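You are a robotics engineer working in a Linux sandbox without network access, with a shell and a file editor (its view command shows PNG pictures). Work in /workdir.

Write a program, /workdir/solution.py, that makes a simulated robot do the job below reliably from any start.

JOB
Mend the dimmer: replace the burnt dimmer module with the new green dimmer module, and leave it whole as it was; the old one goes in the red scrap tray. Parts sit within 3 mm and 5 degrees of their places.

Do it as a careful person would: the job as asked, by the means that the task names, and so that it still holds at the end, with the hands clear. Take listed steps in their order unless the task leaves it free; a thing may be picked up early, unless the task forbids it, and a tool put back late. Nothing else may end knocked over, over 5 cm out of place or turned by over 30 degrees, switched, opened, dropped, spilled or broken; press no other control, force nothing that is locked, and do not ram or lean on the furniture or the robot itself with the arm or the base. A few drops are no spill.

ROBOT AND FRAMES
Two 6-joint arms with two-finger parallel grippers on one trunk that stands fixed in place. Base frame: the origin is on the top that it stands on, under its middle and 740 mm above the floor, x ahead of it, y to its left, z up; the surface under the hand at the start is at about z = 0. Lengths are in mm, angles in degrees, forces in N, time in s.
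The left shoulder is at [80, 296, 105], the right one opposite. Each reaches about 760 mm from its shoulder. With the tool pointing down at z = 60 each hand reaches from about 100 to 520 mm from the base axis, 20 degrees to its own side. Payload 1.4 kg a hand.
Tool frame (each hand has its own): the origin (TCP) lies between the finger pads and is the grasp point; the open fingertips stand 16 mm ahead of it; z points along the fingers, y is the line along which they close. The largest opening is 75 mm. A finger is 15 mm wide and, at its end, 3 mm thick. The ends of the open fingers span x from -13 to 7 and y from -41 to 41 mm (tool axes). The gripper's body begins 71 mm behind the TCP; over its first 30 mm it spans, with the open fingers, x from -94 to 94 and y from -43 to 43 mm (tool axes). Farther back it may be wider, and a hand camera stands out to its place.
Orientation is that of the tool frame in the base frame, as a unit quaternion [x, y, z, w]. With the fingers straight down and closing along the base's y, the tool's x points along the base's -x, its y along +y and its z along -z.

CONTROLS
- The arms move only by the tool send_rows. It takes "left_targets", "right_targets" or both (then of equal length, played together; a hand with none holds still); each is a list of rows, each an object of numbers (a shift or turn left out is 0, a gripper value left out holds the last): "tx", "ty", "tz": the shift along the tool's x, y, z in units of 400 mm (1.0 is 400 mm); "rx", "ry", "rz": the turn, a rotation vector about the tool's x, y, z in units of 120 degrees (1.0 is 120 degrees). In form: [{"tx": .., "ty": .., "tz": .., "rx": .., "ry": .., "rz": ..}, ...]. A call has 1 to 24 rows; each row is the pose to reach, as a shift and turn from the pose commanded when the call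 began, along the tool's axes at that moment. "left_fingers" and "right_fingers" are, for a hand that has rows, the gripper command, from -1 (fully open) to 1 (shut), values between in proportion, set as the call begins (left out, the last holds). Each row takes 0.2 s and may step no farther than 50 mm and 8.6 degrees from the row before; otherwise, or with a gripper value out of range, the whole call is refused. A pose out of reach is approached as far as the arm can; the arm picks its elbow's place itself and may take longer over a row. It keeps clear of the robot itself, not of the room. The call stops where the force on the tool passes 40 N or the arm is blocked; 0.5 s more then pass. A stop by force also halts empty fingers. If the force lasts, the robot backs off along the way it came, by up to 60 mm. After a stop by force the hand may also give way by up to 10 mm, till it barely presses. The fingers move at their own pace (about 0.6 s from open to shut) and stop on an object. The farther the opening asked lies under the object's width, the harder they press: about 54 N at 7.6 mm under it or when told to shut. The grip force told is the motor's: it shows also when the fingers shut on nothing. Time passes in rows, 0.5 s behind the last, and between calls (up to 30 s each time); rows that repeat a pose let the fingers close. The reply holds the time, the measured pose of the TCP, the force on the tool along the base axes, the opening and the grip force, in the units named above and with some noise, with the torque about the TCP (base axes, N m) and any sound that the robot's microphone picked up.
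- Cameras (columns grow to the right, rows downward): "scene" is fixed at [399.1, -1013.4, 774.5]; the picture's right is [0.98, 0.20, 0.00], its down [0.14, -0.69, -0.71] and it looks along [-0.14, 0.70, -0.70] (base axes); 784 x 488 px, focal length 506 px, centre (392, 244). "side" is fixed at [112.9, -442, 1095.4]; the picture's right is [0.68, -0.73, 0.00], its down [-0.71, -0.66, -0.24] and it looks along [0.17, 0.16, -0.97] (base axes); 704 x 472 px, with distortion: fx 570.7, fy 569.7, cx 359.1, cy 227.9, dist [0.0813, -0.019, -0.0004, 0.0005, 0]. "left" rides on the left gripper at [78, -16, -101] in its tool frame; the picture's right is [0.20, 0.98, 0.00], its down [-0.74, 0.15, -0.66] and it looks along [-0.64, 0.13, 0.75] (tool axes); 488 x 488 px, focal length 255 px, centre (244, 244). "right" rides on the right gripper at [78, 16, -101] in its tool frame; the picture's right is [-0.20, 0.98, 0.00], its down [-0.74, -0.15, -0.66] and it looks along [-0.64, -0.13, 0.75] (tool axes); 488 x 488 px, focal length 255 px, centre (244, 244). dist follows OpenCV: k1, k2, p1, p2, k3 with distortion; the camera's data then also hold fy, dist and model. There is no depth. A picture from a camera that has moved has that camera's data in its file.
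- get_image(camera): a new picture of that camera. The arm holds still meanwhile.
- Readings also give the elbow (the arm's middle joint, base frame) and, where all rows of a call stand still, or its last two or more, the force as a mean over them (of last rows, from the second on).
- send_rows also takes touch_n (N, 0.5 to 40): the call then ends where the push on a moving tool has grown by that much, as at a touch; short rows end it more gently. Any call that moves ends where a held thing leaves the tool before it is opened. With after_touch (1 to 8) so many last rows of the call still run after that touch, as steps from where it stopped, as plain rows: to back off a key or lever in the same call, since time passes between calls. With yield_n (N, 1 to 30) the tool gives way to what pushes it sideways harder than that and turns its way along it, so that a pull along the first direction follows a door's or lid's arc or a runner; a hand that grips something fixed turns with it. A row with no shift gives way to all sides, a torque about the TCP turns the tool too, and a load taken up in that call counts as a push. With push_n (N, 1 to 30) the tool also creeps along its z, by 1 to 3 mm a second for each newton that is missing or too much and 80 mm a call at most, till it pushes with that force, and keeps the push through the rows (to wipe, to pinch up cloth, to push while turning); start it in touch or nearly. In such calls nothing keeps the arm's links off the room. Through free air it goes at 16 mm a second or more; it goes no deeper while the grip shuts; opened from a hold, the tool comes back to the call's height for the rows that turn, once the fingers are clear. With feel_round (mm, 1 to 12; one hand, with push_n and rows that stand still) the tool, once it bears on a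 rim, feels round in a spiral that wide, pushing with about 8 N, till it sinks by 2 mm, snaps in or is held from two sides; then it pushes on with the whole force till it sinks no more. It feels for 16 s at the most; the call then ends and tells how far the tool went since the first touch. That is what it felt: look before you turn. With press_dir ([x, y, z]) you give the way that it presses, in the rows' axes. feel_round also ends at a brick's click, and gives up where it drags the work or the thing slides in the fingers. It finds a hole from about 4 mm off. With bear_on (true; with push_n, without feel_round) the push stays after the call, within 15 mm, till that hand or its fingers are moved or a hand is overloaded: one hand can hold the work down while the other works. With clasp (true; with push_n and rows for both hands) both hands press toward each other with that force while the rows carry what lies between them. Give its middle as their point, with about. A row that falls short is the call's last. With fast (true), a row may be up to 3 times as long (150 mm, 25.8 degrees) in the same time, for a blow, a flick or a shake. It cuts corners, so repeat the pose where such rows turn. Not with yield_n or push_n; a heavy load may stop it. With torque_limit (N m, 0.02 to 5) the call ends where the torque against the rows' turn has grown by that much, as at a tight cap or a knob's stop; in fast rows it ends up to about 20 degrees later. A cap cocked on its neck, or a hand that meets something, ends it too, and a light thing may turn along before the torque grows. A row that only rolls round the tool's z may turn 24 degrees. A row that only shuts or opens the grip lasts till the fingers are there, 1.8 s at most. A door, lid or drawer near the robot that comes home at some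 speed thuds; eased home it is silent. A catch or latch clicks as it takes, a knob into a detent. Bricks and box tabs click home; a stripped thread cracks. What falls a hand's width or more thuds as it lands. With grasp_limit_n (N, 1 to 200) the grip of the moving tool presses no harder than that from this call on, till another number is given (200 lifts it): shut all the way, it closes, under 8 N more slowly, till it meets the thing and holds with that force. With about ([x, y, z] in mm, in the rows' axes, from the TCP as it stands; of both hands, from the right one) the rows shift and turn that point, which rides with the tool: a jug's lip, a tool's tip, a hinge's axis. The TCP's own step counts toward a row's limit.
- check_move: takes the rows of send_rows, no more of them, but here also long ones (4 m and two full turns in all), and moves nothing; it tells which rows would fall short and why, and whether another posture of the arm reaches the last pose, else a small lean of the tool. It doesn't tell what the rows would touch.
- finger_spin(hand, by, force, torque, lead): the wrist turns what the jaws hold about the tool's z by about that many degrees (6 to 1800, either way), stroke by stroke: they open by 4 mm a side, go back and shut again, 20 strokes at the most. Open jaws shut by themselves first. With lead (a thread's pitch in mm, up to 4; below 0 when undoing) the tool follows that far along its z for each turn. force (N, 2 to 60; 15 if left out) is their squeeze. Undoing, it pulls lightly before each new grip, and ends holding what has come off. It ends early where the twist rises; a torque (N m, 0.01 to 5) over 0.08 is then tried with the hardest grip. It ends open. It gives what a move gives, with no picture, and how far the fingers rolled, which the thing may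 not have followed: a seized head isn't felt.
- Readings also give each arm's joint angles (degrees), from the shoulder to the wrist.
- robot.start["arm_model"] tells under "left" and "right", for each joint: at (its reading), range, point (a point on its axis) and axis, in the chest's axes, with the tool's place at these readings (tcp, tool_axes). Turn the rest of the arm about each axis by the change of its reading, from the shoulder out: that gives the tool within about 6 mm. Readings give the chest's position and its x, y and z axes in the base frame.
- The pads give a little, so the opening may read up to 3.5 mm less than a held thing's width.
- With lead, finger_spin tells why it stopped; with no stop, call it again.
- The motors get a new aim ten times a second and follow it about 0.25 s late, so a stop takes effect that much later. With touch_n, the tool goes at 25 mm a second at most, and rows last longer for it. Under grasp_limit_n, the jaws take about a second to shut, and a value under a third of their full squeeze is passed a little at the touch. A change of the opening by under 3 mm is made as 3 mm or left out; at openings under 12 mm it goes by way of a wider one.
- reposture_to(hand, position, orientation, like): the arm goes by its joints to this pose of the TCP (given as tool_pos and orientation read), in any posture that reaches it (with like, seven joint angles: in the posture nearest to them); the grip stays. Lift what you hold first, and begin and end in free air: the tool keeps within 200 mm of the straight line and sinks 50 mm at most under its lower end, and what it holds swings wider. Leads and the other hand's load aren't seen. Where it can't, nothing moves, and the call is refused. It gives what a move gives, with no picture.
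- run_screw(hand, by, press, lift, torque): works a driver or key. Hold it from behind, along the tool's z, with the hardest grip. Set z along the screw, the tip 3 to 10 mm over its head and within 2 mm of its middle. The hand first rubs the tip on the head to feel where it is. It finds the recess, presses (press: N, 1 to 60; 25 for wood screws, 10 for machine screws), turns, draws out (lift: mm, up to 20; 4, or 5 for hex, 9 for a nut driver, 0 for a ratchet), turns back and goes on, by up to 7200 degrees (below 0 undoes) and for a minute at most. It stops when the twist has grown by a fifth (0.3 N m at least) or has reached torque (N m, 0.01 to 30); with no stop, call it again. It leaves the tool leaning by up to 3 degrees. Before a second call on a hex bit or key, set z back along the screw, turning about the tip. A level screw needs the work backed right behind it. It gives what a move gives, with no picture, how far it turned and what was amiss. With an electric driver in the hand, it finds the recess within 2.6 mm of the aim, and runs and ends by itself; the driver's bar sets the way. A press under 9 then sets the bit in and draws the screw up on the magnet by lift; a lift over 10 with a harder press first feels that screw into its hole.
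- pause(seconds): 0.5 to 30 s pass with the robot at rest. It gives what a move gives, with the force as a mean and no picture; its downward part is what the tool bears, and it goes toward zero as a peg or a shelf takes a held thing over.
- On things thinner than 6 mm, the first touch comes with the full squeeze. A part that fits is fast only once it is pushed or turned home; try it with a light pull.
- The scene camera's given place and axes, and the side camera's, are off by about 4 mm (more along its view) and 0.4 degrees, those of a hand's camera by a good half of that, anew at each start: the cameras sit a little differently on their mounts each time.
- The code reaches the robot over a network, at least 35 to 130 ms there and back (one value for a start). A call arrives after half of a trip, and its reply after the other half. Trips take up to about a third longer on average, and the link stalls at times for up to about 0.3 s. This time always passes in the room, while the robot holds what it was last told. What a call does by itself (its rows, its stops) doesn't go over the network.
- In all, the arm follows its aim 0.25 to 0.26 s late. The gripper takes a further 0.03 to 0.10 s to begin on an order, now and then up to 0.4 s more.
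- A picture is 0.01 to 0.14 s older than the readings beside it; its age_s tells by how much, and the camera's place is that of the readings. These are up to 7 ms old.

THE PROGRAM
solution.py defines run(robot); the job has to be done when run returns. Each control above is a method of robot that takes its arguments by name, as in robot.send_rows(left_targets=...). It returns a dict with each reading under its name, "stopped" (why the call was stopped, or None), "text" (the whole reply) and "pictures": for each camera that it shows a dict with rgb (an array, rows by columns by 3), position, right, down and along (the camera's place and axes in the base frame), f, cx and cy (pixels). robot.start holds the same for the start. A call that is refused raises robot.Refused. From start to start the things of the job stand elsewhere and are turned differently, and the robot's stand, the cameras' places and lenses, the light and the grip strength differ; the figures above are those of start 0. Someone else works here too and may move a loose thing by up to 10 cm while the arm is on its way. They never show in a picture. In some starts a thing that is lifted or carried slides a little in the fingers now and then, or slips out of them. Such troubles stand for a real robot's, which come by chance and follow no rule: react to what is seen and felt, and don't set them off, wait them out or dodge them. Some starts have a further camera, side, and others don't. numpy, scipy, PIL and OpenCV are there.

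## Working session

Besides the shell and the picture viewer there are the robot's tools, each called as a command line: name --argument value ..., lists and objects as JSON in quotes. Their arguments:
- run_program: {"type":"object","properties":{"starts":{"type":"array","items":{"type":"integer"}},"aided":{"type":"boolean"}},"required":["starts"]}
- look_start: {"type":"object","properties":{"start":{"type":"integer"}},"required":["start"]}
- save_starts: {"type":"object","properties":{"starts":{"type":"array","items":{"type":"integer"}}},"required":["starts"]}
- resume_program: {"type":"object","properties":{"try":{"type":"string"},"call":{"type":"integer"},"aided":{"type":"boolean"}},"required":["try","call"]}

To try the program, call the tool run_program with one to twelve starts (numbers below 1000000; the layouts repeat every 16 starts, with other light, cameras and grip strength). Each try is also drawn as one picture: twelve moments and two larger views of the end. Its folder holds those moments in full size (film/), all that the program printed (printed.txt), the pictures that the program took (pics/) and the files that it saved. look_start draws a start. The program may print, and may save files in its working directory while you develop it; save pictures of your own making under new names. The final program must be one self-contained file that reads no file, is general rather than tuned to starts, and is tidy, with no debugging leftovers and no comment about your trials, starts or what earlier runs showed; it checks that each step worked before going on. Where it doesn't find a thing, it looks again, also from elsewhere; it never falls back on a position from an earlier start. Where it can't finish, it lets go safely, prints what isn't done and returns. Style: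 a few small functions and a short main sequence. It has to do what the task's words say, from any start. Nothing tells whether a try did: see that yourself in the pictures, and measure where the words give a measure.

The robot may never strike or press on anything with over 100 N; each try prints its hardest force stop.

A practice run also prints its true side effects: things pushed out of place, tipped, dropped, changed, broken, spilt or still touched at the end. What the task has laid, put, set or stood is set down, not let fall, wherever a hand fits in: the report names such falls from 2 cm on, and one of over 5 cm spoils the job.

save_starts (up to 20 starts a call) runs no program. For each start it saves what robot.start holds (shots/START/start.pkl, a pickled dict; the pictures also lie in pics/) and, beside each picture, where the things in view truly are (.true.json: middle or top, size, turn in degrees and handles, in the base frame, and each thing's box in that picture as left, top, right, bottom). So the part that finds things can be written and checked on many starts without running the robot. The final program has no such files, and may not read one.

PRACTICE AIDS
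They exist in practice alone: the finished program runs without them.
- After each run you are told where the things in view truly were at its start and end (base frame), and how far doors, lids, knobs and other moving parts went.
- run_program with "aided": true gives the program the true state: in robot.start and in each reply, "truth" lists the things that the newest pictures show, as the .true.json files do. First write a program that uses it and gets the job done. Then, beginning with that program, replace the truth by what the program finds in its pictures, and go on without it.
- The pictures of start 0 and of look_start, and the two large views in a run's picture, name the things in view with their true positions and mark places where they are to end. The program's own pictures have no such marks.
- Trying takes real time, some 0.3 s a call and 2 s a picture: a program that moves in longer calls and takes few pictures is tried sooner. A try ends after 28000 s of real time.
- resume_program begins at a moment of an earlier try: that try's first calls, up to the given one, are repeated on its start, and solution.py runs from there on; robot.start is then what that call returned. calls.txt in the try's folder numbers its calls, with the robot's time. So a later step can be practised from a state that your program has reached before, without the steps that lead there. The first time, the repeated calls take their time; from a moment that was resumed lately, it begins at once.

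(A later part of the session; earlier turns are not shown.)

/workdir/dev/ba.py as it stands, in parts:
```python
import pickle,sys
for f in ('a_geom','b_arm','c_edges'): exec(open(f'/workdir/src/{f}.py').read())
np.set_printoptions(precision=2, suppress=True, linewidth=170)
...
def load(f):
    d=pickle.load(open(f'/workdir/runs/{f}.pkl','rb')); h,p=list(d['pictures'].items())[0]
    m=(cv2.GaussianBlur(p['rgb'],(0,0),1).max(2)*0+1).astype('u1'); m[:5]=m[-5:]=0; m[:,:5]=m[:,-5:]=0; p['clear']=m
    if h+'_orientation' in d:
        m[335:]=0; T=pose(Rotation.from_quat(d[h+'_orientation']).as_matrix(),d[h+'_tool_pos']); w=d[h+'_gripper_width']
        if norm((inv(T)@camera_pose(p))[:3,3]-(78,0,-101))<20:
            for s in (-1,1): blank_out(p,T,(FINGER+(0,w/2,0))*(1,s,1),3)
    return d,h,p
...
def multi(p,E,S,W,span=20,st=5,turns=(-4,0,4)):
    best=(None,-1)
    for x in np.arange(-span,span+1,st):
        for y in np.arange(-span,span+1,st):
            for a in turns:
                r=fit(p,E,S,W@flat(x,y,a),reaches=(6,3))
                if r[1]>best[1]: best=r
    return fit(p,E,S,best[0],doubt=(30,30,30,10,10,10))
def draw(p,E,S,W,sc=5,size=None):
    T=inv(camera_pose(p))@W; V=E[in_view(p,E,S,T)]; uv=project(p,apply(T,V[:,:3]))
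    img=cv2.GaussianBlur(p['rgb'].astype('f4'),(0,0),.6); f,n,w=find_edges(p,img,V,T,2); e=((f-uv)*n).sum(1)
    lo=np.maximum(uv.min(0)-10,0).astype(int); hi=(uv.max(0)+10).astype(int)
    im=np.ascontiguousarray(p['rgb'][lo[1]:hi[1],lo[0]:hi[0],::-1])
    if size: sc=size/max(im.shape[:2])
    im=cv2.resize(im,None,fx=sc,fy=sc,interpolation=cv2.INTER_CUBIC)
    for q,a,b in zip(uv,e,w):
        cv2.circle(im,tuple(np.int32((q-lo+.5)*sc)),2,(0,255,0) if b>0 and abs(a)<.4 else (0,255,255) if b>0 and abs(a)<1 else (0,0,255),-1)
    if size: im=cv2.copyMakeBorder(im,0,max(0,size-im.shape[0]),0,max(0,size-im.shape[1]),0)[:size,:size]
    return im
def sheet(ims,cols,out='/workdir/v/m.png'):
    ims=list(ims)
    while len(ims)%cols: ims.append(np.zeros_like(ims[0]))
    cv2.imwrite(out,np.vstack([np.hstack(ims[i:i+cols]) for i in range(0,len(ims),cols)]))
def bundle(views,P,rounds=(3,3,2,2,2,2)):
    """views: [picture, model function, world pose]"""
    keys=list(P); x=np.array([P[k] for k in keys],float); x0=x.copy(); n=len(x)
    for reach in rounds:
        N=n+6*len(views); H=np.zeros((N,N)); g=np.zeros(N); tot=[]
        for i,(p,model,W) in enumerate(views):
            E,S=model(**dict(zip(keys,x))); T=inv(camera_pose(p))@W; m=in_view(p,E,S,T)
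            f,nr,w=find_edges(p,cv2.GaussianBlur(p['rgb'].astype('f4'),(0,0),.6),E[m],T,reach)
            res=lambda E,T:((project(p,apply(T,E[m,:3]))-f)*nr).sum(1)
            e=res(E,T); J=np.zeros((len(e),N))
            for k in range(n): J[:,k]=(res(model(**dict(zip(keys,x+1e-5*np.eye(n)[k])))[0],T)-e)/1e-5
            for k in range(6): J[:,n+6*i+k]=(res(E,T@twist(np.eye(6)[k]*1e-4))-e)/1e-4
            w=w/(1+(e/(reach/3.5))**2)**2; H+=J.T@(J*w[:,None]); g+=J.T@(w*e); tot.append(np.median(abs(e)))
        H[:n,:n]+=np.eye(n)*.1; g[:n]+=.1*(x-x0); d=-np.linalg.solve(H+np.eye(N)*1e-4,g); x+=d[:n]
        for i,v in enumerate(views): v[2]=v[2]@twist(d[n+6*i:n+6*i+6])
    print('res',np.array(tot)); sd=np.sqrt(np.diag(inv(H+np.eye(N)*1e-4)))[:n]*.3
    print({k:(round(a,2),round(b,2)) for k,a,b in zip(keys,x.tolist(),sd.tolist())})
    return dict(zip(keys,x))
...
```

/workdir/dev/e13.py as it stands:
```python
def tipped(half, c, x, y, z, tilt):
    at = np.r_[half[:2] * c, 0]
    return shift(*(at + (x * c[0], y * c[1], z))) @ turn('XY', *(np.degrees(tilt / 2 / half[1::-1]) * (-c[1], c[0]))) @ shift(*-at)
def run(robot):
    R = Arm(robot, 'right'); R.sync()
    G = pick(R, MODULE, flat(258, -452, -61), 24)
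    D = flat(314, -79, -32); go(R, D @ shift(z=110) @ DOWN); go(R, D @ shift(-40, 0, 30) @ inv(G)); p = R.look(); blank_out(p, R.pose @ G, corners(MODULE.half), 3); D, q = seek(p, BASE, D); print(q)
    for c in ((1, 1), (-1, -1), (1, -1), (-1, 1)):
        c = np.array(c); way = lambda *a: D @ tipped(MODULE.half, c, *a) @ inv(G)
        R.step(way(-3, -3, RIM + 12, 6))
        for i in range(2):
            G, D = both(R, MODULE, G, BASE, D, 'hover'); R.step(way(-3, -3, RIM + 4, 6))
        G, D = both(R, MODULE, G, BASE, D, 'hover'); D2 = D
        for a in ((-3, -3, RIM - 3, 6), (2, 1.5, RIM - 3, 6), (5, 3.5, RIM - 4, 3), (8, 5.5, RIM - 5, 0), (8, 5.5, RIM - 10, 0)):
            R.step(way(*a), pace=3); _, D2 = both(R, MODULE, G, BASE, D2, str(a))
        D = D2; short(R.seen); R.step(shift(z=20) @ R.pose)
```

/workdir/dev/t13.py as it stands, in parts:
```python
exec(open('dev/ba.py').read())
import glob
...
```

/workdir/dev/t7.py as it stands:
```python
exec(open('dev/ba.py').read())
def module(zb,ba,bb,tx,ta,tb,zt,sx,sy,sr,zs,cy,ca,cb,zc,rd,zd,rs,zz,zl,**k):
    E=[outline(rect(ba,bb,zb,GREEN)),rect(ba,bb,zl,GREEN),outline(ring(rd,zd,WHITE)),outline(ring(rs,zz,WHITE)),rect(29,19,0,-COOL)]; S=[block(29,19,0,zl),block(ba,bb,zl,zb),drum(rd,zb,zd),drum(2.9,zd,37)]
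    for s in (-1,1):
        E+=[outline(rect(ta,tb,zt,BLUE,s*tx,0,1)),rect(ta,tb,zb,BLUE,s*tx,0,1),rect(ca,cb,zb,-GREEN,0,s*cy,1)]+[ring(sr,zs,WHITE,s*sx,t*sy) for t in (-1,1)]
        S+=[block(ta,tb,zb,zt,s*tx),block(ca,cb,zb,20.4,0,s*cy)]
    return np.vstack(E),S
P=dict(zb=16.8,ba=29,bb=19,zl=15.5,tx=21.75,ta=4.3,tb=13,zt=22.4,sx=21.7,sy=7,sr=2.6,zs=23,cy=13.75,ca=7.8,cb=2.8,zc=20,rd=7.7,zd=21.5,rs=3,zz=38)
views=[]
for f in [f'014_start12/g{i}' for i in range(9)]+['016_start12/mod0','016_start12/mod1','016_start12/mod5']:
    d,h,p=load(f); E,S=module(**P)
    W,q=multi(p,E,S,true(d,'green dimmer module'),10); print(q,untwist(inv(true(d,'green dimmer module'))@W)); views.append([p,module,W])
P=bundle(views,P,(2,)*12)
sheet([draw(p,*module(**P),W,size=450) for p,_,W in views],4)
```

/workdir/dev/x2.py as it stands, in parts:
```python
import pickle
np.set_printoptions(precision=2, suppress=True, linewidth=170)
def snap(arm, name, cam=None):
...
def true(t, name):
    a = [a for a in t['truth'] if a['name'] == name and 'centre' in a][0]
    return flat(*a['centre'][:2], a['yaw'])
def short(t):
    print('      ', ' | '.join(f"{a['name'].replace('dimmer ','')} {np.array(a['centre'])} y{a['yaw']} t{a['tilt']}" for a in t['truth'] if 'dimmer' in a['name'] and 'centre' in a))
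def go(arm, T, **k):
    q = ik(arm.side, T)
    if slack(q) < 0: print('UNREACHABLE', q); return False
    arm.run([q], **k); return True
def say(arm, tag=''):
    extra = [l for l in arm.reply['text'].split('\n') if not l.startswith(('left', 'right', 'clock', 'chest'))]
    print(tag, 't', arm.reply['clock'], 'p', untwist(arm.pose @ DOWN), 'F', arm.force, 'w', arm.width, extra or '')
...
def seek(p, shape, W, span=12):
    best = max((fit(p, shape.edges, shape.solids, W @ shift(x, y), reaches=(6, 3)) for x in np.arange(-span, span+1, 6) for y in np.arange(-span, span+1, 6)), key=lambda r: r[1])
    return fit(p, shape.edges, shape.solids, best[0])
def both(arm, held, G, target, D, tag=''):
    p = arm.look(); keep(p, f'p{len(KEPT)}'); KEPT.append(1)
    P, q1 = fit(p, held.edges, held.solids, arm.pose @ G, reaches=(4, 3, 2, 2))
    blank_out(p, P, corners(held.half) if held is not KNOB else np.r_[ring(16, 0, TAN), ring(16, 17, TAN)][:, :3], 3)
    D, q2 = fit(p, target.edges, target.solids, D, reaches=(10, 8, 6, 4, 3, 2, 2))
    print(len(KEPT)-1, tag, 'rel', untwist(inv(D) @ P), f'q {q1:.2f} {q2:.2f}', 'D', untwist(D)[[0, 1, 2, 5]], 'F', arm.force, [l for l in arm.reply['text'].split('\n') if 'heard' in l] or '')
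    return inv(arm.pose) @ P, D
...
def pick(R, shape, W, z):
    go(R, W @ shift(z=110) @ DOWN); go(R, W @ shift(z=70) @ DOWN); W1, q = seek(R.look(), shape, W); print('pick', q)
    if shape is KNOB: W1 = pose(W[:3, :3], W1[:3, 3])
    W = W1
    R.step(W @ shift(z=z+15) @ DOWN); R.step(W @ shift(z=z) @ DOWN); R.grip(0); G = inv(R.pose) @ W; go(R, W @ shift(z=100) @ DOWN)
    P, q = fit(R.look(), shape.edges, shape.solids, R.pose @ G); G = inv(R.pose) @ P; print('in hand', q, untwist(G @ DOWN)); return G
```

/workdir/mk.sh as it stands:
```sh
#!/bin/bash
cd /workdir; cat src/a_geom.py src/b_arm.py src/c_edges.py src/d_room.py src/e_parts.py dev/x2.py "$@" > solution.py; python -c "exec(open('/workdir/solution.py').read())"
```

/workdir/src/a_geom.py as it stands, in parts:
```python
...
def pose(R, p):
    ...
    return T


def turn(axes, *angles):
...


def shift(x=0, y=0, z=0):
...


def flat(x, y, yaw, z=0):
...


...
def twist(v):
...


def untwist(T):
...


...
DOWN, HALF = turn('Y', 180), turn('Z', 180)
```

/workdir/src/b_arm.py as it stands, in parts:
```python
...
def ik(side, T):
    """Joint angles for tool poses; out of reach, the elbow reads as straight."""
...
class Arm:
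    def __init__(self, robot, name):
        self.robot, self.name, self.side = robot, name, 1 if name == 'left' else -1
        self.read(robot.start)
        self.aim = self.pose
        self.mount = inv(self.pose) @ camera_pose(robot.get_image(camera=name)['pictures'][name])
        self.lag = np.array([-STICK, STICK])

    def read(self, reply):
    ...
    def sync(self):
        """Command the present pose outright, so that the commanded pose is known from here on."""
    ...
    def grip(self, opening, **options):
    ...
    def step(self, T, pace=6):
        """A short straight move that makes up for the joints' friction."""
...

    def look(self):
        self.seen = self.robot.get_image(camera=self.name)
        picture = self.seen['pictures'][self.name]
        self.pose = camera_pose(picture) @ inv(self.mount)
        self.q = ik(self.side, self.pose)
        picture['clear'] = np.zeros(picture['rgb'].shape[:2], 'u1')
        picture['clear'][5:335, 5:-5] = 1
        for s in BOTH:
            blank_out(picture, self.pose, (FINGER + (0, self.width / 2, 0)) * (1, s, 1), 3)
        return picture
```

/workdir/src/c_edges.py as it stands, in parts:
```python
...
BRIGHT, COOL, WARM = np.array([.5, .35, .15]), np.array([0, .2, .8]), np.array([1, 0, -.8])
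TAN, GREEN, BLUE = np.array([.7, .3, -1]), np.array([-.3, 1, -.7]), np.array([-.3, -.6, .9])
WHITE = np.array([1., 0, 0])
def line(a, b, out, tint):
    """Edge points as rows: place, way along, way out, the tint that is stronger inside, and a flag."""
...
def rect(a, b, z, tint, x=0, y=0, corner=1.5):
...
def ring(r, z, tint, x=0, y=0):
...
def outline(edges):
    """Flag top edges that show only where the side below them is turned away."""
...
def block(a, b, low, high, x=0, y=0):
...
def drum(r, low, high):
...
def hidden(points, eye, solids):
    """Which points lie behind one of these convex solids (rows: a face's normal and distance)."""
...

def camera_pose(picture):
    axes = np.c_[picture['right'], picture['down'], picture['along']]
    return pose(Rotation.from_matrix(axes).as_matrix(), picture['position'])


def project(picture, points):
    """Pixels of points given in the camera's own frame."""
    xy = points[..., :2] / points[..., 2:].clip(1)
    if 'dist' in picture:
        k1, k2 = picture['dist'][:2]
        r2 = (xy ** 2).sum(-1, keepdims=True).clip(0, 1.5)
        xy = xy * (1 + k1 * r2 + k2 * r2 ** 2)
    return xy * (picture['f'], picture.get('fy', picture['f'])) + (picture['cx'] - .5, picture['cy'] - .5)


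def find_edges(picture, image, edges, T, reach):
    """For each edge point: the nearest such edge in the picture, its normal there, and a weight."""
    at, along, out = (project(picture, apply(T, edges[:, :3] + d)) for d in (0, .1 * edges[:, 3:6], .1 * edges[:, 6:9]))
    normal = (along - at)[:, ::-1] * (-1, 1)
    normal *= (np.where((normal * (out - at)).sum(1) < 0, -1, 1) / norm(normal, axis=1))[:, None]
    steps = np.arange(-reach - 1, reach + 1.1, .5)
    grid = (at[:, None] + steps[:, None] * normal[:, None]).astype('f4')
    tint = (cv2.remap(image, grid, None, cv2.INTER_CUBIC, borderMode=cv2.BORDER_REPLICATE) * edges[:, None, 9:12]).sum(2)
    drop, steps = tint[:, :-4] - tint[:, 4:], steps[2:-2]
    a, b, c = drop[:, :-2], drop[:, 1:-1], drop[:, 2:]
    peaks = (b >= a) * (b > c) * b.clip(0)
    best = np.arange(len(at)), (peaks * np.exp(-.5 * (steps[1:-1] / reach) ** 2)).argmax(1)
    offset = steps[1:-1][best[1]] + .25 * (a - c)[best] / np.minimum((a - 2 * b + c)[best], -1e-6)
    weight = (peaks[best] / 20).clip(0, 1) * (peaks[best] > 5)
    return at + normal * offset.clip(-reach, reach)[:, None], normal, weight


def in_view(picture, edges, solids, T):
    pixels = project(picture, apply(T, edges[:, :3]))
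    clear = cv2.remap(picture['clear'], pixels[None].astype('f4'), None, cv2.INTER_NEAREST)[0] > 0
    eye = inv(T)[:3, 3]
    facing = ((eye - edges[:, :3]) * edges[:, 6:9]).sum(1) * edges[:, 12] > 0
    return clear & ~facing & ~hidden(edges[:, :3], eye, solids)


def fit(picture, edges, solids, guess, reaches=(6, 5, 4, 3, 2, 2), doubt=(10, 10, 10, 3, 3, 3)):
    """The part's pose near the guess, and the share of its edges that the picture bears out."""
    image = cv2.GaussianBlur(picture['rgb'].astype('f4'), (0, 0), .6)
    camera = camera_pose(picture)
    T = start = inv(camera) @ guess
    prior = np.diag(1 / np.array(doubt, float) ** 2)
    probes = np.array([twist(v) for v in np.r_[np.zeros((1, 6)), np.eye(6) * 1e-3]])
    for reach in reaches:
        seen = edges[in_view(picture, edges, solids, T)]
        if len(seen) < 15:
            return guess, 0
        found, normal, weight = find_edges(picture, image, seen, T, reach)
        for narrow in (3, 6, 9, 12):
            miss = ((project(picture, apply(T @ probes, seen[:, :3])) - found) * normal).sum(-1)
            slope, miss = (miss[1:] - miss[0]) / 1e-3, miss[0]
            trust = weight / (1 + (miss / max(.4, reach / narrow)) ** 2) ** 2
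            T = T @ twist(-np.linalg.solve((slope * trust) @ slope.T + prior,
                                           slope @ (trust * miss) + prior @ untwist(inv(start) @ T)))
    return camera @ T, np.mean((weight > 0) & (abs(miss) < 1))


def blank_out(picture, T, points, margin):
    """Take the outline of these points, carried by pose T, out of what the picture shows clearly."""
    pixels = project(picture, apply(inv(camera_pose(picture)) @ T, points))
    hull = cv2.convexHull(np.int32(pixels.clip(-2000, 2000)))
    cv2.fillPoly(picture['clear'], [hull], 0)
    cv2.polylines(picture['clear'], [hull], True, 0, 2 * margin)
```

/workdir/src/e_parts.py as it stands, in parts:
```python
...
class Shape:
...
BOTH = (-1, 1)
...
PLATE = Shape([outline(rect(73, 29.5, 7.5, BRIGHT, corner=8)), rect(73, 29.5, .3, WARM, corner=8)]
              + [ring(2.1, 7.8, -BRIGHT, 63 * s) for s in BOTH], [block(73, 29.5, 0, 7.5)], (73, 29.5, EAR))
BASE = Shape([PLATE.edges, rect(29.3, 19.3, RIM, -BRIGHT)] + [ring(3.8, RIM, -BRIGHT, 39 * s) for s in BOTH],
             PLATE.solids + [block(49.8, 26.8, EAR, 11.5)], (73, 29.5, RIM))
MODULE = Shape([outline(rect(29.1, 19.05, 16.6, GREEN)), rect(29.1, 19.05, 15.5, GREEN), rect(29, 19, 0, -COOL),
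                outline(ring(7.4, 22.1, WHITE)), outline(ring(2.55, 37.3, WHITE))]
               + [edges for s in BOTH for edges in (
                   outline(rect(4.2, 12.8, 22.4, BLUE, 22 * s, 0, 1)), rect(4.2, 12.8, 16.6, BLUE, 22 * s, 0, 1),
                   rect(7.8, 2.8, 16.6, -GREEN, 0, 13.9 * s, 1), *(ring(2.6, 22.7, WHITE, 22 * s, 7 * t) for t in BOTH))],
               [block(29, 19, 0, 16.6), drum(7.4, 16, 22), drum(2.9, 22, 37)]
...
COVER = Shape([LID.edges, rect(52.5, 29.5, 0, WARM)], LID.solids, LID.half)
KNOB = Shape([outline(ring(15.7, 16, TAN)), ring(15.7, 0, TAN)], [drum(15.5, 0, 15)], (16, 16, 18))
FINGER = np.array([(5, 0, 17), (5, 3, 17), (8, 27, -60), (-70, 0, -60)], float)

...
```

```bash
cd /workdir; python - <<'EOF'
s=open('src/b_arm.py').read()
s=s.replace("        self.mount = inv(self.pose) @ camera_pose(robot.get_image(camera=name)['pictures'][name])\n","")
s=s[:s.index('    def look(self):')]+'''    def calibrate(self, picture):
        """Find where the camera truly sits, from the open fingers in its picture."""
        picture = prepared(picture)
        tool, share = fit(picture, FINGERS, self.pose, reaches=(14, 10, 6, 4, 3, 2), doubt=(3, 3, 3, .2, .2, .2))
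        self.told = inv(self.pose) @ picture['pose']
        self.mount = inv(tool) @ picture['pose']
        return share > .7

    def look(self):
        self.seen = self.robot.get_image(camera=self.name)
        picture = prepared(self.seen['pictures'][self.name])
        self.pose = picture['pose'] @ inv(self.told)
        self.q = ik(self.side, self.pose)
        picture['pose'] = self.pose @ self.mount
        picture['clear'][335:] = 0
        for s in BOTH:
            blank_out(picture, self.pose, (FINGER + (0, self.width / 2, 0)) * (1, s, 1), 2)
        return picture
'''
open('src/b_arm.py','w').write(s)
s=open('src/c_edges.py').read()
a=s.index('def camera_pose'); b=s.index('def project')
s=s[:a]+'''def prepared(picture):
    """The picture with its camera's pose and a mask of what it shows clearly."""
    axes = Rotation.from_matrix(np.c_[picture['right'], picture['down'], picture['along']])
    clear = np.zeros(picture['rgb'].shape[:2], 'u1')
    clear[4:-4, 4:-4] = 1
    return dict(picture, pose=pose(axes.as_matrix(), picture['position']), clear=clear,
                smooth=cv2.GaussianBlur(picture['rgb'].astype('f4'), (0, 0), .6))


'''+s[b:]
s=s.replace("def find_edges(picture, image, edges","def find_edges(picture, edges").replace("cv2.remap(image, grid","cv2.remap(picture['smooth'], grid")
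s=s.replace("def in_view(picture, edges, solids, T):\n","def in_view(picture, shape, T):\n    edges = shape.edges\n").replace("hidden(edges[:, :3], eye, solids)","hidden(edges[:, :3], eye, shape.solids)")
s=s.replace("def fit(picture, edges, solids, guess","def fit(picture, shape, guess").replace("    image = cv2.GaussianBlur(picture['rgb'].astype('f4'), (0, 0), .6)\n    camera = camera_pose(picture)\n","    camera = picture['pose']\n")
s=s.replace("seen = edges[in_view(picture, edges, solids, T)]","seen = shape.edges[in_view(picture, shape, T)]").replace("find_edges(picture, image, seen","find_edges(picture, seen").replace("inv(camera_pose(picture))","inv(picture['pose'])")
open('src/c_edges.py','w').write(s)
s=open('src/e_parts.py').read()
s=s.replace("FINGER = np.array([(5, 0, 17), (5, 3, 17), (8, 27, -60), (-70, 0, -60)], float)","""FINGER = np.array([(7, 0, 16), (7, 2, 16), (8, 26, -60), (-70, 0, -60)], float)
FINGERS = Shape([line(np.multiply(a, (1, s, 1)), np.multiply(b, (1, s, 1)), (0, out * s, 0), -COOL) for s in BOTH
                 for a, b, out in (((-7.4, 36.45, 8), (-37.55, 38.25, -25), -1), ((7.55, 39.15, 13), (7.45, 42.2, -3), 1),
                                   ((7.7, 42.3, -10), (7.6, 54.85, -40), 1))], [], (0, 0, 0))""")
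open('src/e_parts.py','w').write(s)
s=open('dev/x2.py').read()
s=s.replace("shape.edges, shape.solids","shape").replace("held.edges, held.solids","held").replace("target.edges, target.solids","target")
s+='''def arm_of(robot, name):
    a = Arm(robot, name); a.sync()
    if a.width < 74: a.grip(75)
    print('calibrated', a.calibrate(robot.get_image(camera=name)['pictures'][name]), untwist(a.told @ inv(a.mount))); return a
'''
open('dev/x2.py','w').write(s)
s=open('dev/ba.py').read()
s=s.replace("for f in ('a_geom','b_arm','c_edges')","for f in ('a_geom','b_arm','c_edges','e_parts')")
s=s.replace("np.set_printoptions","camera_pose=lambda p:p['pose']\nnp.set_printoptions",1)
s=s.replace("    m=(cv2.GaussianBlur(p['rgb'],(0,0),1).max(2)*0+1).astype('u1'); m[:5]=m[-5:]=0; m[:,:5]=m[:,-5:]=0; p['clear']=m\n","    if 'pose' not in p: p=prepared(p)\n    m=p['clear']\n")
s=s.replace("fit(p,E,S,","fit(p,Shape([E],S,0),").replace("in_view(p,E,S,T)","in_view(p,Shape([E],S,0),T)").replace("find_edges(p,img,","find_edges(p,").replace("find_edges(p,cv2.GaussianBlur(p['rgb'].astype('f4'),(0,0),.6),","find_edges(p,")
open('dev/ba.py','w').write(s)
s=open('dev/e13.py').read()
s=s.replace("R = Arm(robot, 'right'); R.sync()","R = arm_of(robot, 'right')").replace("-61), 24)","-61), 25)")
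s=s.replace("R.step(shift(z=20) @ R.pose)","""
        if c[0] + c[1] == 0 and c[1] > 0: break
        R.step(shift(z=20) @ R.pose)
    R.step(shift(z=1) @ R.pose); R.grip(55); say(R); G, D = both(R, MODULE, G, BASE, D, 'free'); short(R.seen)
    for z, yaw, tilt in ((60, 0, 0), (90, 0, 0), (70, 40, -20), (70, 90, 0), (70, 130, -20), (70, 180, 0)):
        if go(R, D @ flat(0, 0, yaw, z) @ turn('Y', tilt) @ DOWN): G, D = both(R, MODULE, inv(R.pose) @ D @ shift(z=4), BASE, D, 'view')
""").replace("short(R.seen); \n","short(R.seen)\n")
open('dev/e13.py','w').write(s)
EOF
./mk.sh dev/e13.py
```

```text
(no output)
```

resume_program --try "015_start12" --call 145 --aided true

```text
start 12: the program ran to its end; ended at 246 s after 95 calls; force stops 0; side effects: none; picture: runs/019_start12/film.png
truly, at the start (base frame, mm): dimmer base middle [313.0, -82.0, 6.0], turned -32.0 degrees; green dimmer module middle [258.0, -452.0, 20.0], turned -61.0 degrees; dimmer cover middle [313.0, -82.0, 21.0], turned -32.0 degrees; dimmer knob middle [313.0, -82.0, 43.0], turned -32.0 degrees; red scrap tray top [344.0, 306.0, 4.0], turned -51.0 degrees; scrap tray middle [344.0, 306.0, 15.0], turned -51.0 degrees; masking tape middle [698.0, 290.0, 13.0], turned -6.0 degrees; leaflet middle [591.0, -30.0, 133.0], turned -104.0 degrees; bench bin middle [718.0, 470.0, 30.0], turned -92.0 degrees; bench bin middle [718.0, -530.0, 30.0], turned -88.0 degrees
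truly, at the end (base frame, mm): dimmer base middle [311.0, -85.0, 6.0], turned -33.0 degrees; green dimmer module middle [310.0, -86.0, 24.0], turned -33.0 degrees; dimmer cover middle [243.0, -155.0, 13.0], turned -51.0 degrees; dimmer knob middle [329.0, -200.0, 9.0], turned -33.0 degrees; burnt dimmer module middle [229.0, -330.0, 20.0], turned -30.0 degrees; red scrap tray top [344.0, 306.0, 4.0], turned -51.0 degrees; scrap tray middle [344.0, 306.0, 15.0], turned -51.0 degrees; leaflet middle [591.0, -30.0, 133.0], turned -104.0 degrees
 [313.99 -87.29   1.84 -33.94] F [-0.4 -0.5  5.2] 
       base [315. -91.   6.] y-33.0 t0 | green module [315. -92.  24.] y-33.0 t1 | cover [ 243. -155.   13.] y-51.0 t0 | knob [ 329. -200.    9.] y-33.0 t0 | burnt module [ 229. -330.   20.] y-30.0 t0
24 hover rel [ 5.52 -1.55 30.18 -9.13 -4.99 -0.01] q 0.82 1.00 D [312.15 -88.64   2.49 -33.79] F [-1.7 -1.3 -1.8] 
25 hover rel [ 3.64 -2.93 17.93 -9.11 -3.72  0.49] q 0.82 0.91 D [313.51 -88.74   3.48 -33.95] F [2.5 1.1 0. ] 
26 hover rel [ 1.91 -4.15 20.49 -9.55 -4.58  1.08] q 0.81 0.85 D [313.44 -89.35   4.24 -33.9 ] F [ 1.2  1.  -0.4] 
27 (-3, -3, 9, 6) rel [ 4.5  -2.53 16.37 -8.62 -9.48  0.21] q 0.80 1.00 D [312.9  -87.71   2.93 -33.92] F [1.8 0.6 0.4] 
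28 (2, 1.5, 9, 6) rel [-1.85  0.94 16.35 -8.64 -9.77  0.54] q 0.81 0.85 D [313.05 -89.06   2.15 -33.89] F [-2.2 -2.2 -0.9] 
29 (5, 3.5, 8, 3) rel [-1.47  0.25 11.95 -6.17 -9.24  0.16] q 0.82 0.89 D [313.77 -85.72   2.06 -34.04] F [1.9 1.  0. ] 
30 (8, 5.5, 7, 0) rel [-0.83  0.34  8.49  0.19 -5.74  0.13] q 0.85 0.91 D [311.53 -81.85   2.7  -33.72] F [ 0.9  1.5 -1.1] 
31 (8, 5.5, 2, 0) rel [-0.85  0.3   8.6   0.6  -5.39 -0.07] q 0.83 0.91 D [310.79 -81.59   1.79 -33.78] F [ 0.6 -0.4  4.9] 
       base [311. -85.   6.] y-32.0 t0 | green module [310. -84.  26.] y-33.0 t5 | cover [ 243. -155.   13.] y-51.0 t0 | knob [ 329. -200.    9.] y-33.0 t0 | burnt module [ 229. -330.   20.] y-30.0 t0
 t 232.7 p [307.1  -79.8   35.6    0.7   -3.14 -33.85] F [ 0.  -0.2 -1.7] w 55.2 ['stops so far: 1']
32 free rel [-0.7  -0.43  6.4   0.27 -1.8   0.07] q 0.68 0.94 D [310.7  -81.67   2.55 -33.89] F [ 0.  -0.2 -1.7] 
       base [311. -85.   6.] y-33.0 t0 | green module [310. -86.  24.] y-33.0 t0 | cover [ 243. -155.   13.] y-51.0 t0 | knob [ 329. -200.    9.] y-33.0 t0 | burnt module [ 229. -330.   20.] y-30.0 t0
33 view rel [-0.4  -0.2   5.67  0.46  0.04  0.09] q 0.85 1.00 D [309.55 -81.83   2.62 -34.04] F [ 0.   0.4 -0.1] 
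34 view rel [-0.3   0.09  5.76  1.31  0.14  0.17] q 0.88 1.00 D [309.21 -81.42   3.17 -34.06] F [ 0.8 -0.1 -0.4] 
35 view rel [-2.08 -2.62  8.29 -0.92  1.19  0.22] q 0.75 0.92 D [311.15 -78.38   0.84 -34.13] F [2.2 2.4 1.9] 
36 view rel [5.14 1.67 1.96 1.53 0.73 0.21] q 0.21 0.80 D [306.34 -76.58   0.94 -34.42] F [-1.  -1.2 -0.8] 
37 view rel [-2.45  0.16  2.66  6.55 -2.   -1.55] q 0.52 0.79 D [308.4  -77.83   2.18 -33.71] F [ 0.8  2.1 -0.1] 
38 view rel [ 0.56  6.99  7.13 -1.91 -0.94  0.64] q 0.45 0.83 D [303.8  -81.05   0.99 -33.78] F [-0.9 -1.  -1.1]
```

```bash
cd /workdir; cat $(ls -d runs/* | tail -1)/printed.txt | cut -c1-130 | grep -v hover | head -24
```

```text
calibrated True [ 0.1   1.76  4.56 -0.11 -0.02  0.04]
pick 0.9895470383275261
in hand 0.9032258064516129 [-1.98 -0.02 23.37 -0.45 -0.95 -0.01]
1.0
3 (-3, -3, 9, 6) rel [-1.77 -2.8  14.16 -8.88  5.87 -0.72] q 0.93 0.99 D [310.67 -75.62   2.54 -32.99] F [ 0.1 -0.7  2.5] 
4 (2, 1.5, 9, 6) rel [-0.11  0.44 14.34 -9.44  5.94 -0.27] q 0.81 1.00 D [312.2  -77.27   2.27 -33.32] F [-2.2 -1.5 -0.9] 
5 (5, 3.5, 8, 3) rel [ 0.05 -0.04  9.06 -5.94  3.24  0.19] q 0.88 1.00 D [315.33 -76.48   3.16 -33.45] F [2.7 0.3 0.5] 
6 (8, 5.5, 7, 0) rel [ 0.04  0.42  6.52 -0.25  0.13  0.12] q 0.84 1.00 D [318.74 -76.65   2.93 -33.16] F [2.2 1.5 0.3] 
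7 (8, 5.5, 2, 0) rel [ 0.04  0.18  6.16 -0.46  0.17  0.21] q 0.86 1.00 D [318.79 -77.15   1.7  -33.22] F [-1.7 -1.5  3.7] 
       base [319. -81.   6.] y-32.0 t0 | green module [320. -81.  24.] y-32.0 t1 | cover [ 243. -155.   13.] y-51.0 t0 | knob [ 32
11 (-3, -3, 9, 6) rel [ 3.35  2.63 16.26  8.7  -5.29 -0.24] q 0.80 0.89 D [319.48 -76.49   3.62 -33.15] F [0.6 1.1 0.1] 
12 (2, 1.5, 9, 6) rel [-1.61 -0.58 15.92  8.61 -7.81 -0.59] q 0.83 0.88 D [319.4  -76.61   2.8  -32.63] F [1.8 1.4 0.1] 
13 (5, 3.5, 8, 3) rel [-1.2  -0.18 11.09  4.92 -5.51 -0.13] q 0.80 0.90 D [315.59 -76.58   2.31 -32.52] F [-0.9 -1.2 -1. ] 
14 (8, 5.5, 7, 0) rel [-0.78 -0.28  8.01  0.89 -2.12  0.05] q 0.84 0.99 D [311.83 -77.7    2.34 -33.61] F [-1.7 -0.4 -1.1] 
15 (8, 5.5, 2, 0) rel [-0.76 -0.34  7.32  0.75 -2.11  0.04] q 0.86 0.99 D [311.57 -76.62   1.78 -33.24] F [1.3 0.6 6.2] 
       base [312. -81.   6.] y-32.0 t0 | green module [311. -81.  25.] y-32.0 t2 | cover [ 243. -155.   13.] y-51.0 t0 | knob [ 32
19 (-3, -3, 9, 6) rel [-3.79  0.62 13.7   9.01  5.99  0.52] q 0.94 1.00 D [311.77 -78.13   2.66 -33.5 ] F [-0.3 -0.4  2.2] 
20 (2, 1.5, 9, 6) rel [-0.09 -0.68 15.92  8.87  6.23  0.65] q 0.86 1.00 D [311.53 -79.2    3.78 -33.82] F [ 0.4  0.1 -2.3] 
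21 (5, 3.5, 8, 3) rel [ 0.15 -0.02  9.32  4.45  3.83  0.33] q 0.92 1.00 D [312.18 -84.12   2.71 -33.7 ] F [-2.6 -1.1 -1.3] 
22 (8, 5.5, 7, 0) rel [ 0.02 -0.35  6.61 -0.68  0.88  0.03] q 0.86 0.99 D [313.51 -87.67   2.14 -34.05] F [-2.6 -1.3 -0.7] 
23 (8, 5.5, 2, 0) rel [ 0.07 -0.17  6.34 -0.64  0.72  0.1 ] q 0.85 1.00 D [313.99 -87.29   1.84 -33.94] F [-0.4 -0.5  5.2] 
       base [315. -91.   6.] y-33.0 t0 | green module [315. -92.  24.] y-33.0 t1 | cover [ 243. -155.   13.] y-51.0 t0 | knob [ 32
27 (-3, -3, 9, 6) rel [ 4.5  -2.53 16.37 -8.62 -9.48  0.21] q 0.80 1.00 D [312.9  -87.71   2.93 -33.92] F [1.8 0.6 0.4] 
28 (2, 1.5, 9, 6) rel [-1.85  0.94 16.35 -8.64 -9.77  0.54] q 0.81 0.85 D [313.05 -89.06   2.15 -33.89] F [-2.2 -2.2 -0.9] 
```

```bash
cd /workdir; cat > dev/t14.py <<'EOF'
exec(open('dev/t7.py').read().split('views=[]')[0])
P={'zb':16.57,'ba':29.09,'bb':19.06,'zl':15.5,'tx':22.0,'ta':4.22,'tb':12.82,'zt':22.36,'sx':21.94,'sy':6.99,'sr':2.6,'zs':22.67,'cy':13.91,'ca':7.78,'cb':2.82,'zc':20.0,'rd':7.4,'zd':22.1,'rs':2.53,'zz':37.31}
def nobottom(**k):
    E,S=module(**k); return E[E[:,2]>1],S
views=[]
for f in [f'014_start12/g{i}' for i in range(9)]+['016_start12/mod0','016_start12/mod5']:
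    d,h,p=load(f); W,q=multi(p,*module(**P),true(d,'green dimmer module'),10,turns=(0,)); views.append([p,nobottom,W])
G=None
for i in (1,2,9,10,17,25):
    d,h,p=load(f'019_start12/p{i}'); cam=p['pose']@inv(shift(78.8,16,-100.3)@twist(np.array([0,0,0,-29.6,-36.23,96.8])))
    W,q=multi(p,*module(**P),cam@shift(-2,0,28)@DOWN,5,turns=(0,)); print(q); views.append([p,module,W])
P=bundle(views,P,(3,3,3)+(2,)*12)
sheet([draw(p,*module(**P),W,size=450) for p,_,W in views[-8:]],4)
EOF
python dev/t14.py
cat > dev/e14.py <<'EOF'
def run(robot):
    R = arm_of(robot, 'right')
    D = flat(311, -85, -33); go(R, D @ shift(z=90) @ DOWN); D, q = seek(R.look(), PLATE, D); print(q)
    G = pick(R, COVER, flat(243, -155, -51), 22)
    go(R, D @ shift(z=50) @ inv(G)); G, D = both(R, COVER, G, PLATE, D, 'high')
    for o in ((0, 0), (1.5, 0), (0, 1.5), (-1.5, 0), (0, -1.5)):
        for z in (28, 24, 22, 18, 14, 10, 6):
            R.step(D @ shift(*o, z) @ inv(G)); G, D = both(R, COVER, G, PLATE, D, f'{o} {z}')
        short(R.seen); R.step(shift(z=16) @ R.pose)
EOF
./mk.sh dev/e14.py; tail -2 runs/019_start12/calls.txt
```

```text
0.9023255813953488
0.8930232558139535
0.7813953488372093
0.7906976744186046
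0.8564814814814815
0.8232558139534883
res [0.15 0.13 0.16 0.18 0.13 0.18 0.21 0.2  0.17 0.17 0.16 0.19 0.21 0.28 0.24 0.26 0.2 ]
{'zb': (16.22, 0.31), 'ba': (29.15, 0.11), 'bb': (19.06, 0.07), 'zl': (15.16, 0.3), 'tx': (22.03, 0.08), 'ta': (4.26, 0.02), 'tb': (12.87, 0.05), 'zt': (21.9, 0.32), 'sx': (21.98, 0.08), 'sy': (7.0, 0.03), 'sr': (2.58, 0.01), 'zs': (22.35, 0.32), 'cy': (13.91, 0.05), 'ca': (7.8, 0.04), 'cb': (2.87, 0.02), 'zc': (20.0, 0.95), 'rd': (7.48, 0.04), 'zd': (21.72, 0.33), 'rs': (2.77, 0.05), 'zz': (36.74, 0.38)}
239 245.2 s send_rows
240 245.5 s get_image
```

```bash
cd /workdir; python - <<'EOF'
s=open('src/e_parts.py').read()
a=s.index('MODULE = '); b=s.index('LID = ')
s=s[:a]+'''MODULE = Shape([outline(rect(29.1, 19.05, 18.1, GREEN)), rect(29.1, 19.05, 17, GREEN), rect(29, 19, 1.6, -COOL),
                outline(ring(7.45, 23.6, WHITE)), outline(ring(2.7, 38.7, WHITE))]
               + [edges for s in BOTH for edges in (
                   outline(rect(4.25, 12.85, 23.8, BLUE, 22 * s, 0, 1)), rect(4.25, 12.85, 18.1, BLUE, 22 * s, 0, 1),
                   rect(7.8, 2.85, 18.1, -GREEN, 0, 13.9 * s, 1), *(ring(2.6, 24.2, WHITE, 22 * s, 7 * t) for t in BOTH))],
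               [block(29, 19, 0, 18.1), drum(7.45, 18, 23.6), drum(2.9, 23, 38.5)]
               + [block(4.25, 12.85, 18, 23.8, 22 * s) for s in BOTH] + [block(7.8, 2.85, 18, 22, 0, 13.9 * s) for s in BOTH],
               (29, 19, 24))
'''+s[b:]
open('src/e_parts.py','w').write(s)
EOF
./mk.sh dev/e14.py
```

```text
(no output)
```

resume_program --try "019_start12" --call 239 --aided true

```text
start 12: the program ran to its end; ended at 326 s after 91 calls; force stops 0; side effects: dim cover is still touched; picture: runs/020_start12/film.png
truly, at the start (base frame, mm): dimmer base middle [313.0, -82.0, 6.0], turned -32.0 degrees; green dimmer module middle [258.0, -452.0, 20.0], turned -61.0 degrees; dimmer cover middle [313.0, -82.0, 21.0], turned -32.0 degrees; dimmer knob middle [313.0, -82.0, 43.0], turned -32.0 degrees; red scrap tray top [344.0, 306.0, 4.0], turned -51.0 degrees; scrap tray middle [344.0, 306.0, 15.0], turned -51.0 degrees; masking tape middle [698.0, 290.0, 13.0], turned -6.0 degrees; leaflet middle [591.0, -30.0, 133.0], turned -104.0 degrees; bench bin middle [718.0, 470.0, 30.0], turned -92.0 degrees; bench bin middle [718.0, -530.0, 30.0], turned -88.0 degrees
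truly, at the end (base frame, mm): dimmer base middle [309.0, -86.0, 6.0], turned -32.0 degrees; green dimmer module middle [309.0, -86.0, 24.0], turned -32.0 degrees; dimmer cover middle [307.0, -88.0, 40.0], turned -32.0 degrees; dimmer knob middle [329.0, -200.0, 9.0], turned -33.0 degrees; burnt dimmer module middle [229.0, -330.0, 20.0], turned -30.0 degrees; red scrap tray top [344.0, 306.0, 4.0], turned -51.0 degrees; scrap tray middle [344.0, 306.0, 15.0], turned -51.0 degrees; leaflet middle [591.0, -30.0, 133.0], turned -104.0 degrees
10.68 -0.62  0.09 -0.5 ] q 0.56 0.95 D [308.78 -80.64   1.69 -33.6 ] F [-0.4 -1.4  0. ] 
21 (0, 1.5) 6 rel [-1.47  0.18  9.73 -0.07  0.45  0.13] q 0.54 0.95 D [308.72 -81.07   1.58 -33.62] F [2.2 0.4 5.7] 
       base [310. -86.   6.] y-32.0 t0 | green module [311. -86.  24.] y-32.0 t0 | cover [310. -85.  22.] y-32.0 t1 | knob [ 329. -200.    9.] y-33.0 t0 | burnt module [ 229. -330.   20.] y-30.0 t0
22 (-1.5, 0) 28 rel [-1.65 -0.64 26.68 -0.45  0.27 -0.08] q 0.59 1.00 D [307.76 -81.02   2.13 -33.5 ] F [ 0.4 -0.1 -2.2] 
23 (-1.5, 0) 24 rel [-0.45  2.08 25.2   0.92 -0.31 -0.02] q 0.54 0.98 D [307.84 -80.44   2.01 -33.42] F [ 1.5  0.9 -1. ] 
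24 (-1.5, 0) 22 rel [-1.96 -0.89 22.16 -0.48 -0.13  0.02] q 0.52 0.98 D [307.39 -80.95   1.77 -33.46] F [-0.2 -0.9 -0.5] 
25 (-1.5, 0) 18 rel [-1.32  0.68 17.07  0.51 -0.05  0.39] q 0.55 0.95 D [307.62 -81.11   1.88 -33.49] F [-1.1 -0.7  0.2] 
26 (-1.5, 0) 14 rel [-1.7  -1.16 13.83  0.41  0.01  0.41] q 0.54 0.95 D [307.71 -80.98   1.79 -33.49] F [-0.2  0.3 -0.6] 
27 (-1.5, 0) 10 rel [-1.01 -0.42 10.4  -0.38 -0.17 -0.24] q 0.51 0.98 D [307.93 -80.83   1.9  -33.48] F [-0.5 -0.6  0.6] 
28 (-1.5, 0) 6 rel [-1.61  0.15  9.47  0.06  0.16  0.16] q 0.55 0.95 D [307.66 -80.51   2.27 -33.39] F [ 2.4 -0.9  4.9] 
       base [310. -86.   6.] y-32.0 t0 | green module [310. -86.  24.] y-32.0 t0 | cover [309. -85.  22.] y-32.0 t1 | knob [ 329. -200.    9.] y-33.0 t0 | burnt module [ 229. -330.   20.] y-30.0 t0
29 (0, -1.5) 28 rel [-2.07 -1.91 26.74 -0.45  0.1   0.31] q 0.62 0.98 D [308.06 -82.18   2.71 -33.61] F [-0.5  0.4 -1.6] 
30 (0, -1.5) 24 rel [-1.36 -0.61 23.37  0.15 -0.14  0.32] q 0.64 0.98 D [308.58 -81.89   2.66 -33.67] F [1.  0.2 0. ] 
31 (0, -1.5) 22 rel [-0.4  -0.19 20.97  0.33 -0.15  0.29] q 0.57 0.98 D [308.24 -82.06   2.11 -33.65] F [-0.6 -0.4  0. ] 
32 (0, -1.5) 18 rel [-1.04 -1.61 16.96  0.56 -0.24  0.36] q 0.53 0.98 D [308.39 -82.2    2.25 -33.7 ] F [0.9 0.4 0.6] 
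33 (0, -1.5) 14 rel [-1.06 -1.7  15.57 -0.05 -0.5   0.16] q 0.53 0.95 D [308.27 -82.18   1.55 -33.67] F [-2.1 -0.3  0.3] 
34 (0, -1.5) 10 rel [-1.24 -1.44 13.03  0.26 -0.07  0.56] q 0.53 0.95 D [308.44 -82.04   1.77 -33.72] F [-0.7 -0.4  1.7] 
35 (0, -1.5) 6 rel [-1.37 -1.33 12.8   0.47  0.22  0.53] q 0.55 0.95 D [308.51 -82.17   1.69 -33.7 ] F [-1.3 -1.7  4.5] 
       base [309. -86.   6.] y-32.0 t0 | green module [309. -86.  24.] y-32.0 t0 | cover [308. -87.  25.] y-32.0 t1 | knob [ 329. -200.    9.] y-33.0 t0 | burnt module [ 229. -330.   20.] y-30.0 t0
```

```bash
cd /workdir; cat $(ls -d runs/* | tail -1)/printed.txt | cut -c1-140 | head -30
```

```text
calibrated True [-0.83  2.05  5.13 -0.11 -0.03  0.04]
0.9947916666666666
pick 0.6666666666666666
in hand 0.5340909090909091 [ 4.68  0.4  18.14 -0.37  2.26  0.99]
0 high rel [-0.46 -5.18 53.7  -0.78  1.03 -1.26] q 0.52 1.00 D [308.41 -80.07   2.53 -33.71] F [-1.2 -1.6 -1.2] 
1 (0, 0) 28 rel [-0.01 -1.33 26.29 -0.01 -0.28  0.29] q 0.51 1.00 D [308.48 -80.54   2.55 -33.77] F [-0.2 -0.2 -0.5] 
2 (0, 0) 24 rel [-0.27  0.61 25.85  0.29 -0.36  0.28] q 0.53 1.00 D [308.82 -80.82   2.09 -34.03] F [-1.1 -0.8 -0.4] 
3 (0, 0) 22 rel [-0.89 -1.16 21.18 -0.52 -0.48 -0.16] q 0.63 0.98 D [309.36 -81.3    2.25 -33.95] F [-0.3  0.2  1.4] 
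4 (0, 0) 18 rel [-1.9  -1.4  17.28  0.06  0.14  0.34] q 0.54 0.98 D [309.54 -81.72   2.32 -34.  ] F [0.6 0.7 1. ] 
5 (0, 0) 14 rel [-0.01 -1.94 13.63 -1.04 -0.26 -0.25] q 0.53 0.95 D [309.84 -81.86   2.23 -34.12] F [-2.4  0.2 -0.3] 
6 (0, 0) 10 rel [-1.02  0.42 10.39  0.55 -0.05  0.63] q 0.53 0.95 D [309.71 -81.35   2.52 -34.05] F [1.7 1.4 0.3] 
7 (0, 0) 6 rel [-1.18  0.39 10.63  0.51 -0.11  0.53] q 0.54 0.95 D [309.93 -82.07   1.46 -34.08] F [ 0.9 -0.8  4.4] 
       base [311. -85.   6.] y-33.0 t0 | green module [310. -86.  24.] y-33.0 t0 | cover [310. -86.  22.] y-32.0 t1 | knob [ 329. -200.    9
8 (1.5, 0) 28 rel [ 1.49 -1.13 25.88 -0.57 -0.16 -0.42] q 0.53 1.00 D [309.13 -82.02   2.11 -33.87] F [-2.2 -1.7 -1. ] 
9 (1.5, 0) 24 rel [ 1.29 -1.16 21.87 -0.04 -0.34  0.11] q 0.54 1.00 D [309.21 -81.56   2.45 -33.78] F [1.4 1.6 0.8] 
10 (1.5, 0) 22 rel [ 0.47 -0.92 21.9  -0.36 -0.03  0.15] q 0.53 1.00 D [309.   -81.78   2.17 -33.87] F [-1.5  0.7 -0.3] 
11 (1.5, 0) 18 rel [ 0.32 -1.39 18.56 -0.22 -0.03  0.13] q 0.57 0.98 D [309.01 -81.47   1.51 -33.78] F [-1.2  0.2  0.9] 
12 (1.5, 0) 14 rel [ 0.73 -0.55 13.97  0.53 -0.17  0.26] q 0.54 0.98 D [309.25 -81.53   1.3  -33.84] F [ 1.9 -0.4  2.9] 
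13 (1.5, 0) 10 rel [ 0.63 -0.46 14.29  0.59 -0.32  0.33] q 0.55 0.96 D [309.5  -81.76   0.88 -33.9 ] F [-2.7 -0.8  1.3] 
14 (1.5, 0) 6 rel [ 0.56 -0.56 13.82  0.26  0.03  0.07] q 0.57 0.95 D [309.1  -81.42   0.91 -33.86] F [0.6 0.  5.9] 
       base [310. -86.   6.] y-32.0 t0 | green module [310. -86.  24.] y-32.0 t0 | cover [311. -87.  25.] y-33.0 t1 | knob [ 329. -200.    9
15 (0, 1.5) 28 rel [ 2.09  2.63 28.29  0.56 -0.36  0.09] q 0.53 0.98 D [308.27 -80.12   1.22 -33.54] F [-0.6 -1.6 -0.1] 
16 (0, 1.5) 24 rel [-0.6  -0.9  19.86 -1.46  0.26 -0.2 ] q 0.60 0.95 D [307.89 -80.1    1.21 -33.62] F [ 0.2 -0.1 -0.2] 
17 (0, 1.5) 22 rel [-1.51 -0.58 20.83  0.47  0.44  0.88] q 0.55 0.98 D [309.36 -81.19   1.99 -33.75] F [ 0.5  1.6 -0.2] 
18 (0, 1.5) 18 rel [-0.41 -1.95 16.17 -1.03  0.34 -0.38] q 0.53 0.98 D [308.36 -80.98   1.61 -33.58] F [-2.  -1.3 -0.6] 
19 (0, 1.5) 14 rel [-1.   -0.09 14.9   0.47  0.28  0.72] q 0.55 0.95 D [308.45 -80.4    2.5  -33.6 ] F [ 1.8  0.6 -0.7] 
20 (0, 1.5) 10 rel [-0.95  0.08 10.68 -0.62  0.09 -0.5 ] q 0.56 0.95 D [308.78 -80.64   1.69 -33.6 ] F [-0.4 -1.4  0. ] 
21 (0, 1.5) 6 rel [-1.47  0.18  9.73 -0.07  0.45  0.13] q 0.54 0.95 D [308.72 -81.07   1.58 -33.62] F [2.2 0.4 5.7] 
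       base [310. -86.   6.] y-32.0 t0 | green module [311. -86.  24.] y-32.0 t0 | cover [310. -85.  22.] y-32.0 t1 | knob [ 329. -200.    9
22 (-1.5, 0) 28 rel [-1.65 -0.64 26.68 -0.45  0.27 -0.08] q 0.59 1.00 D [307.76 -81.02   2.13 -33.5 ] F [ 0.4 -0.1 -2.2] 
```

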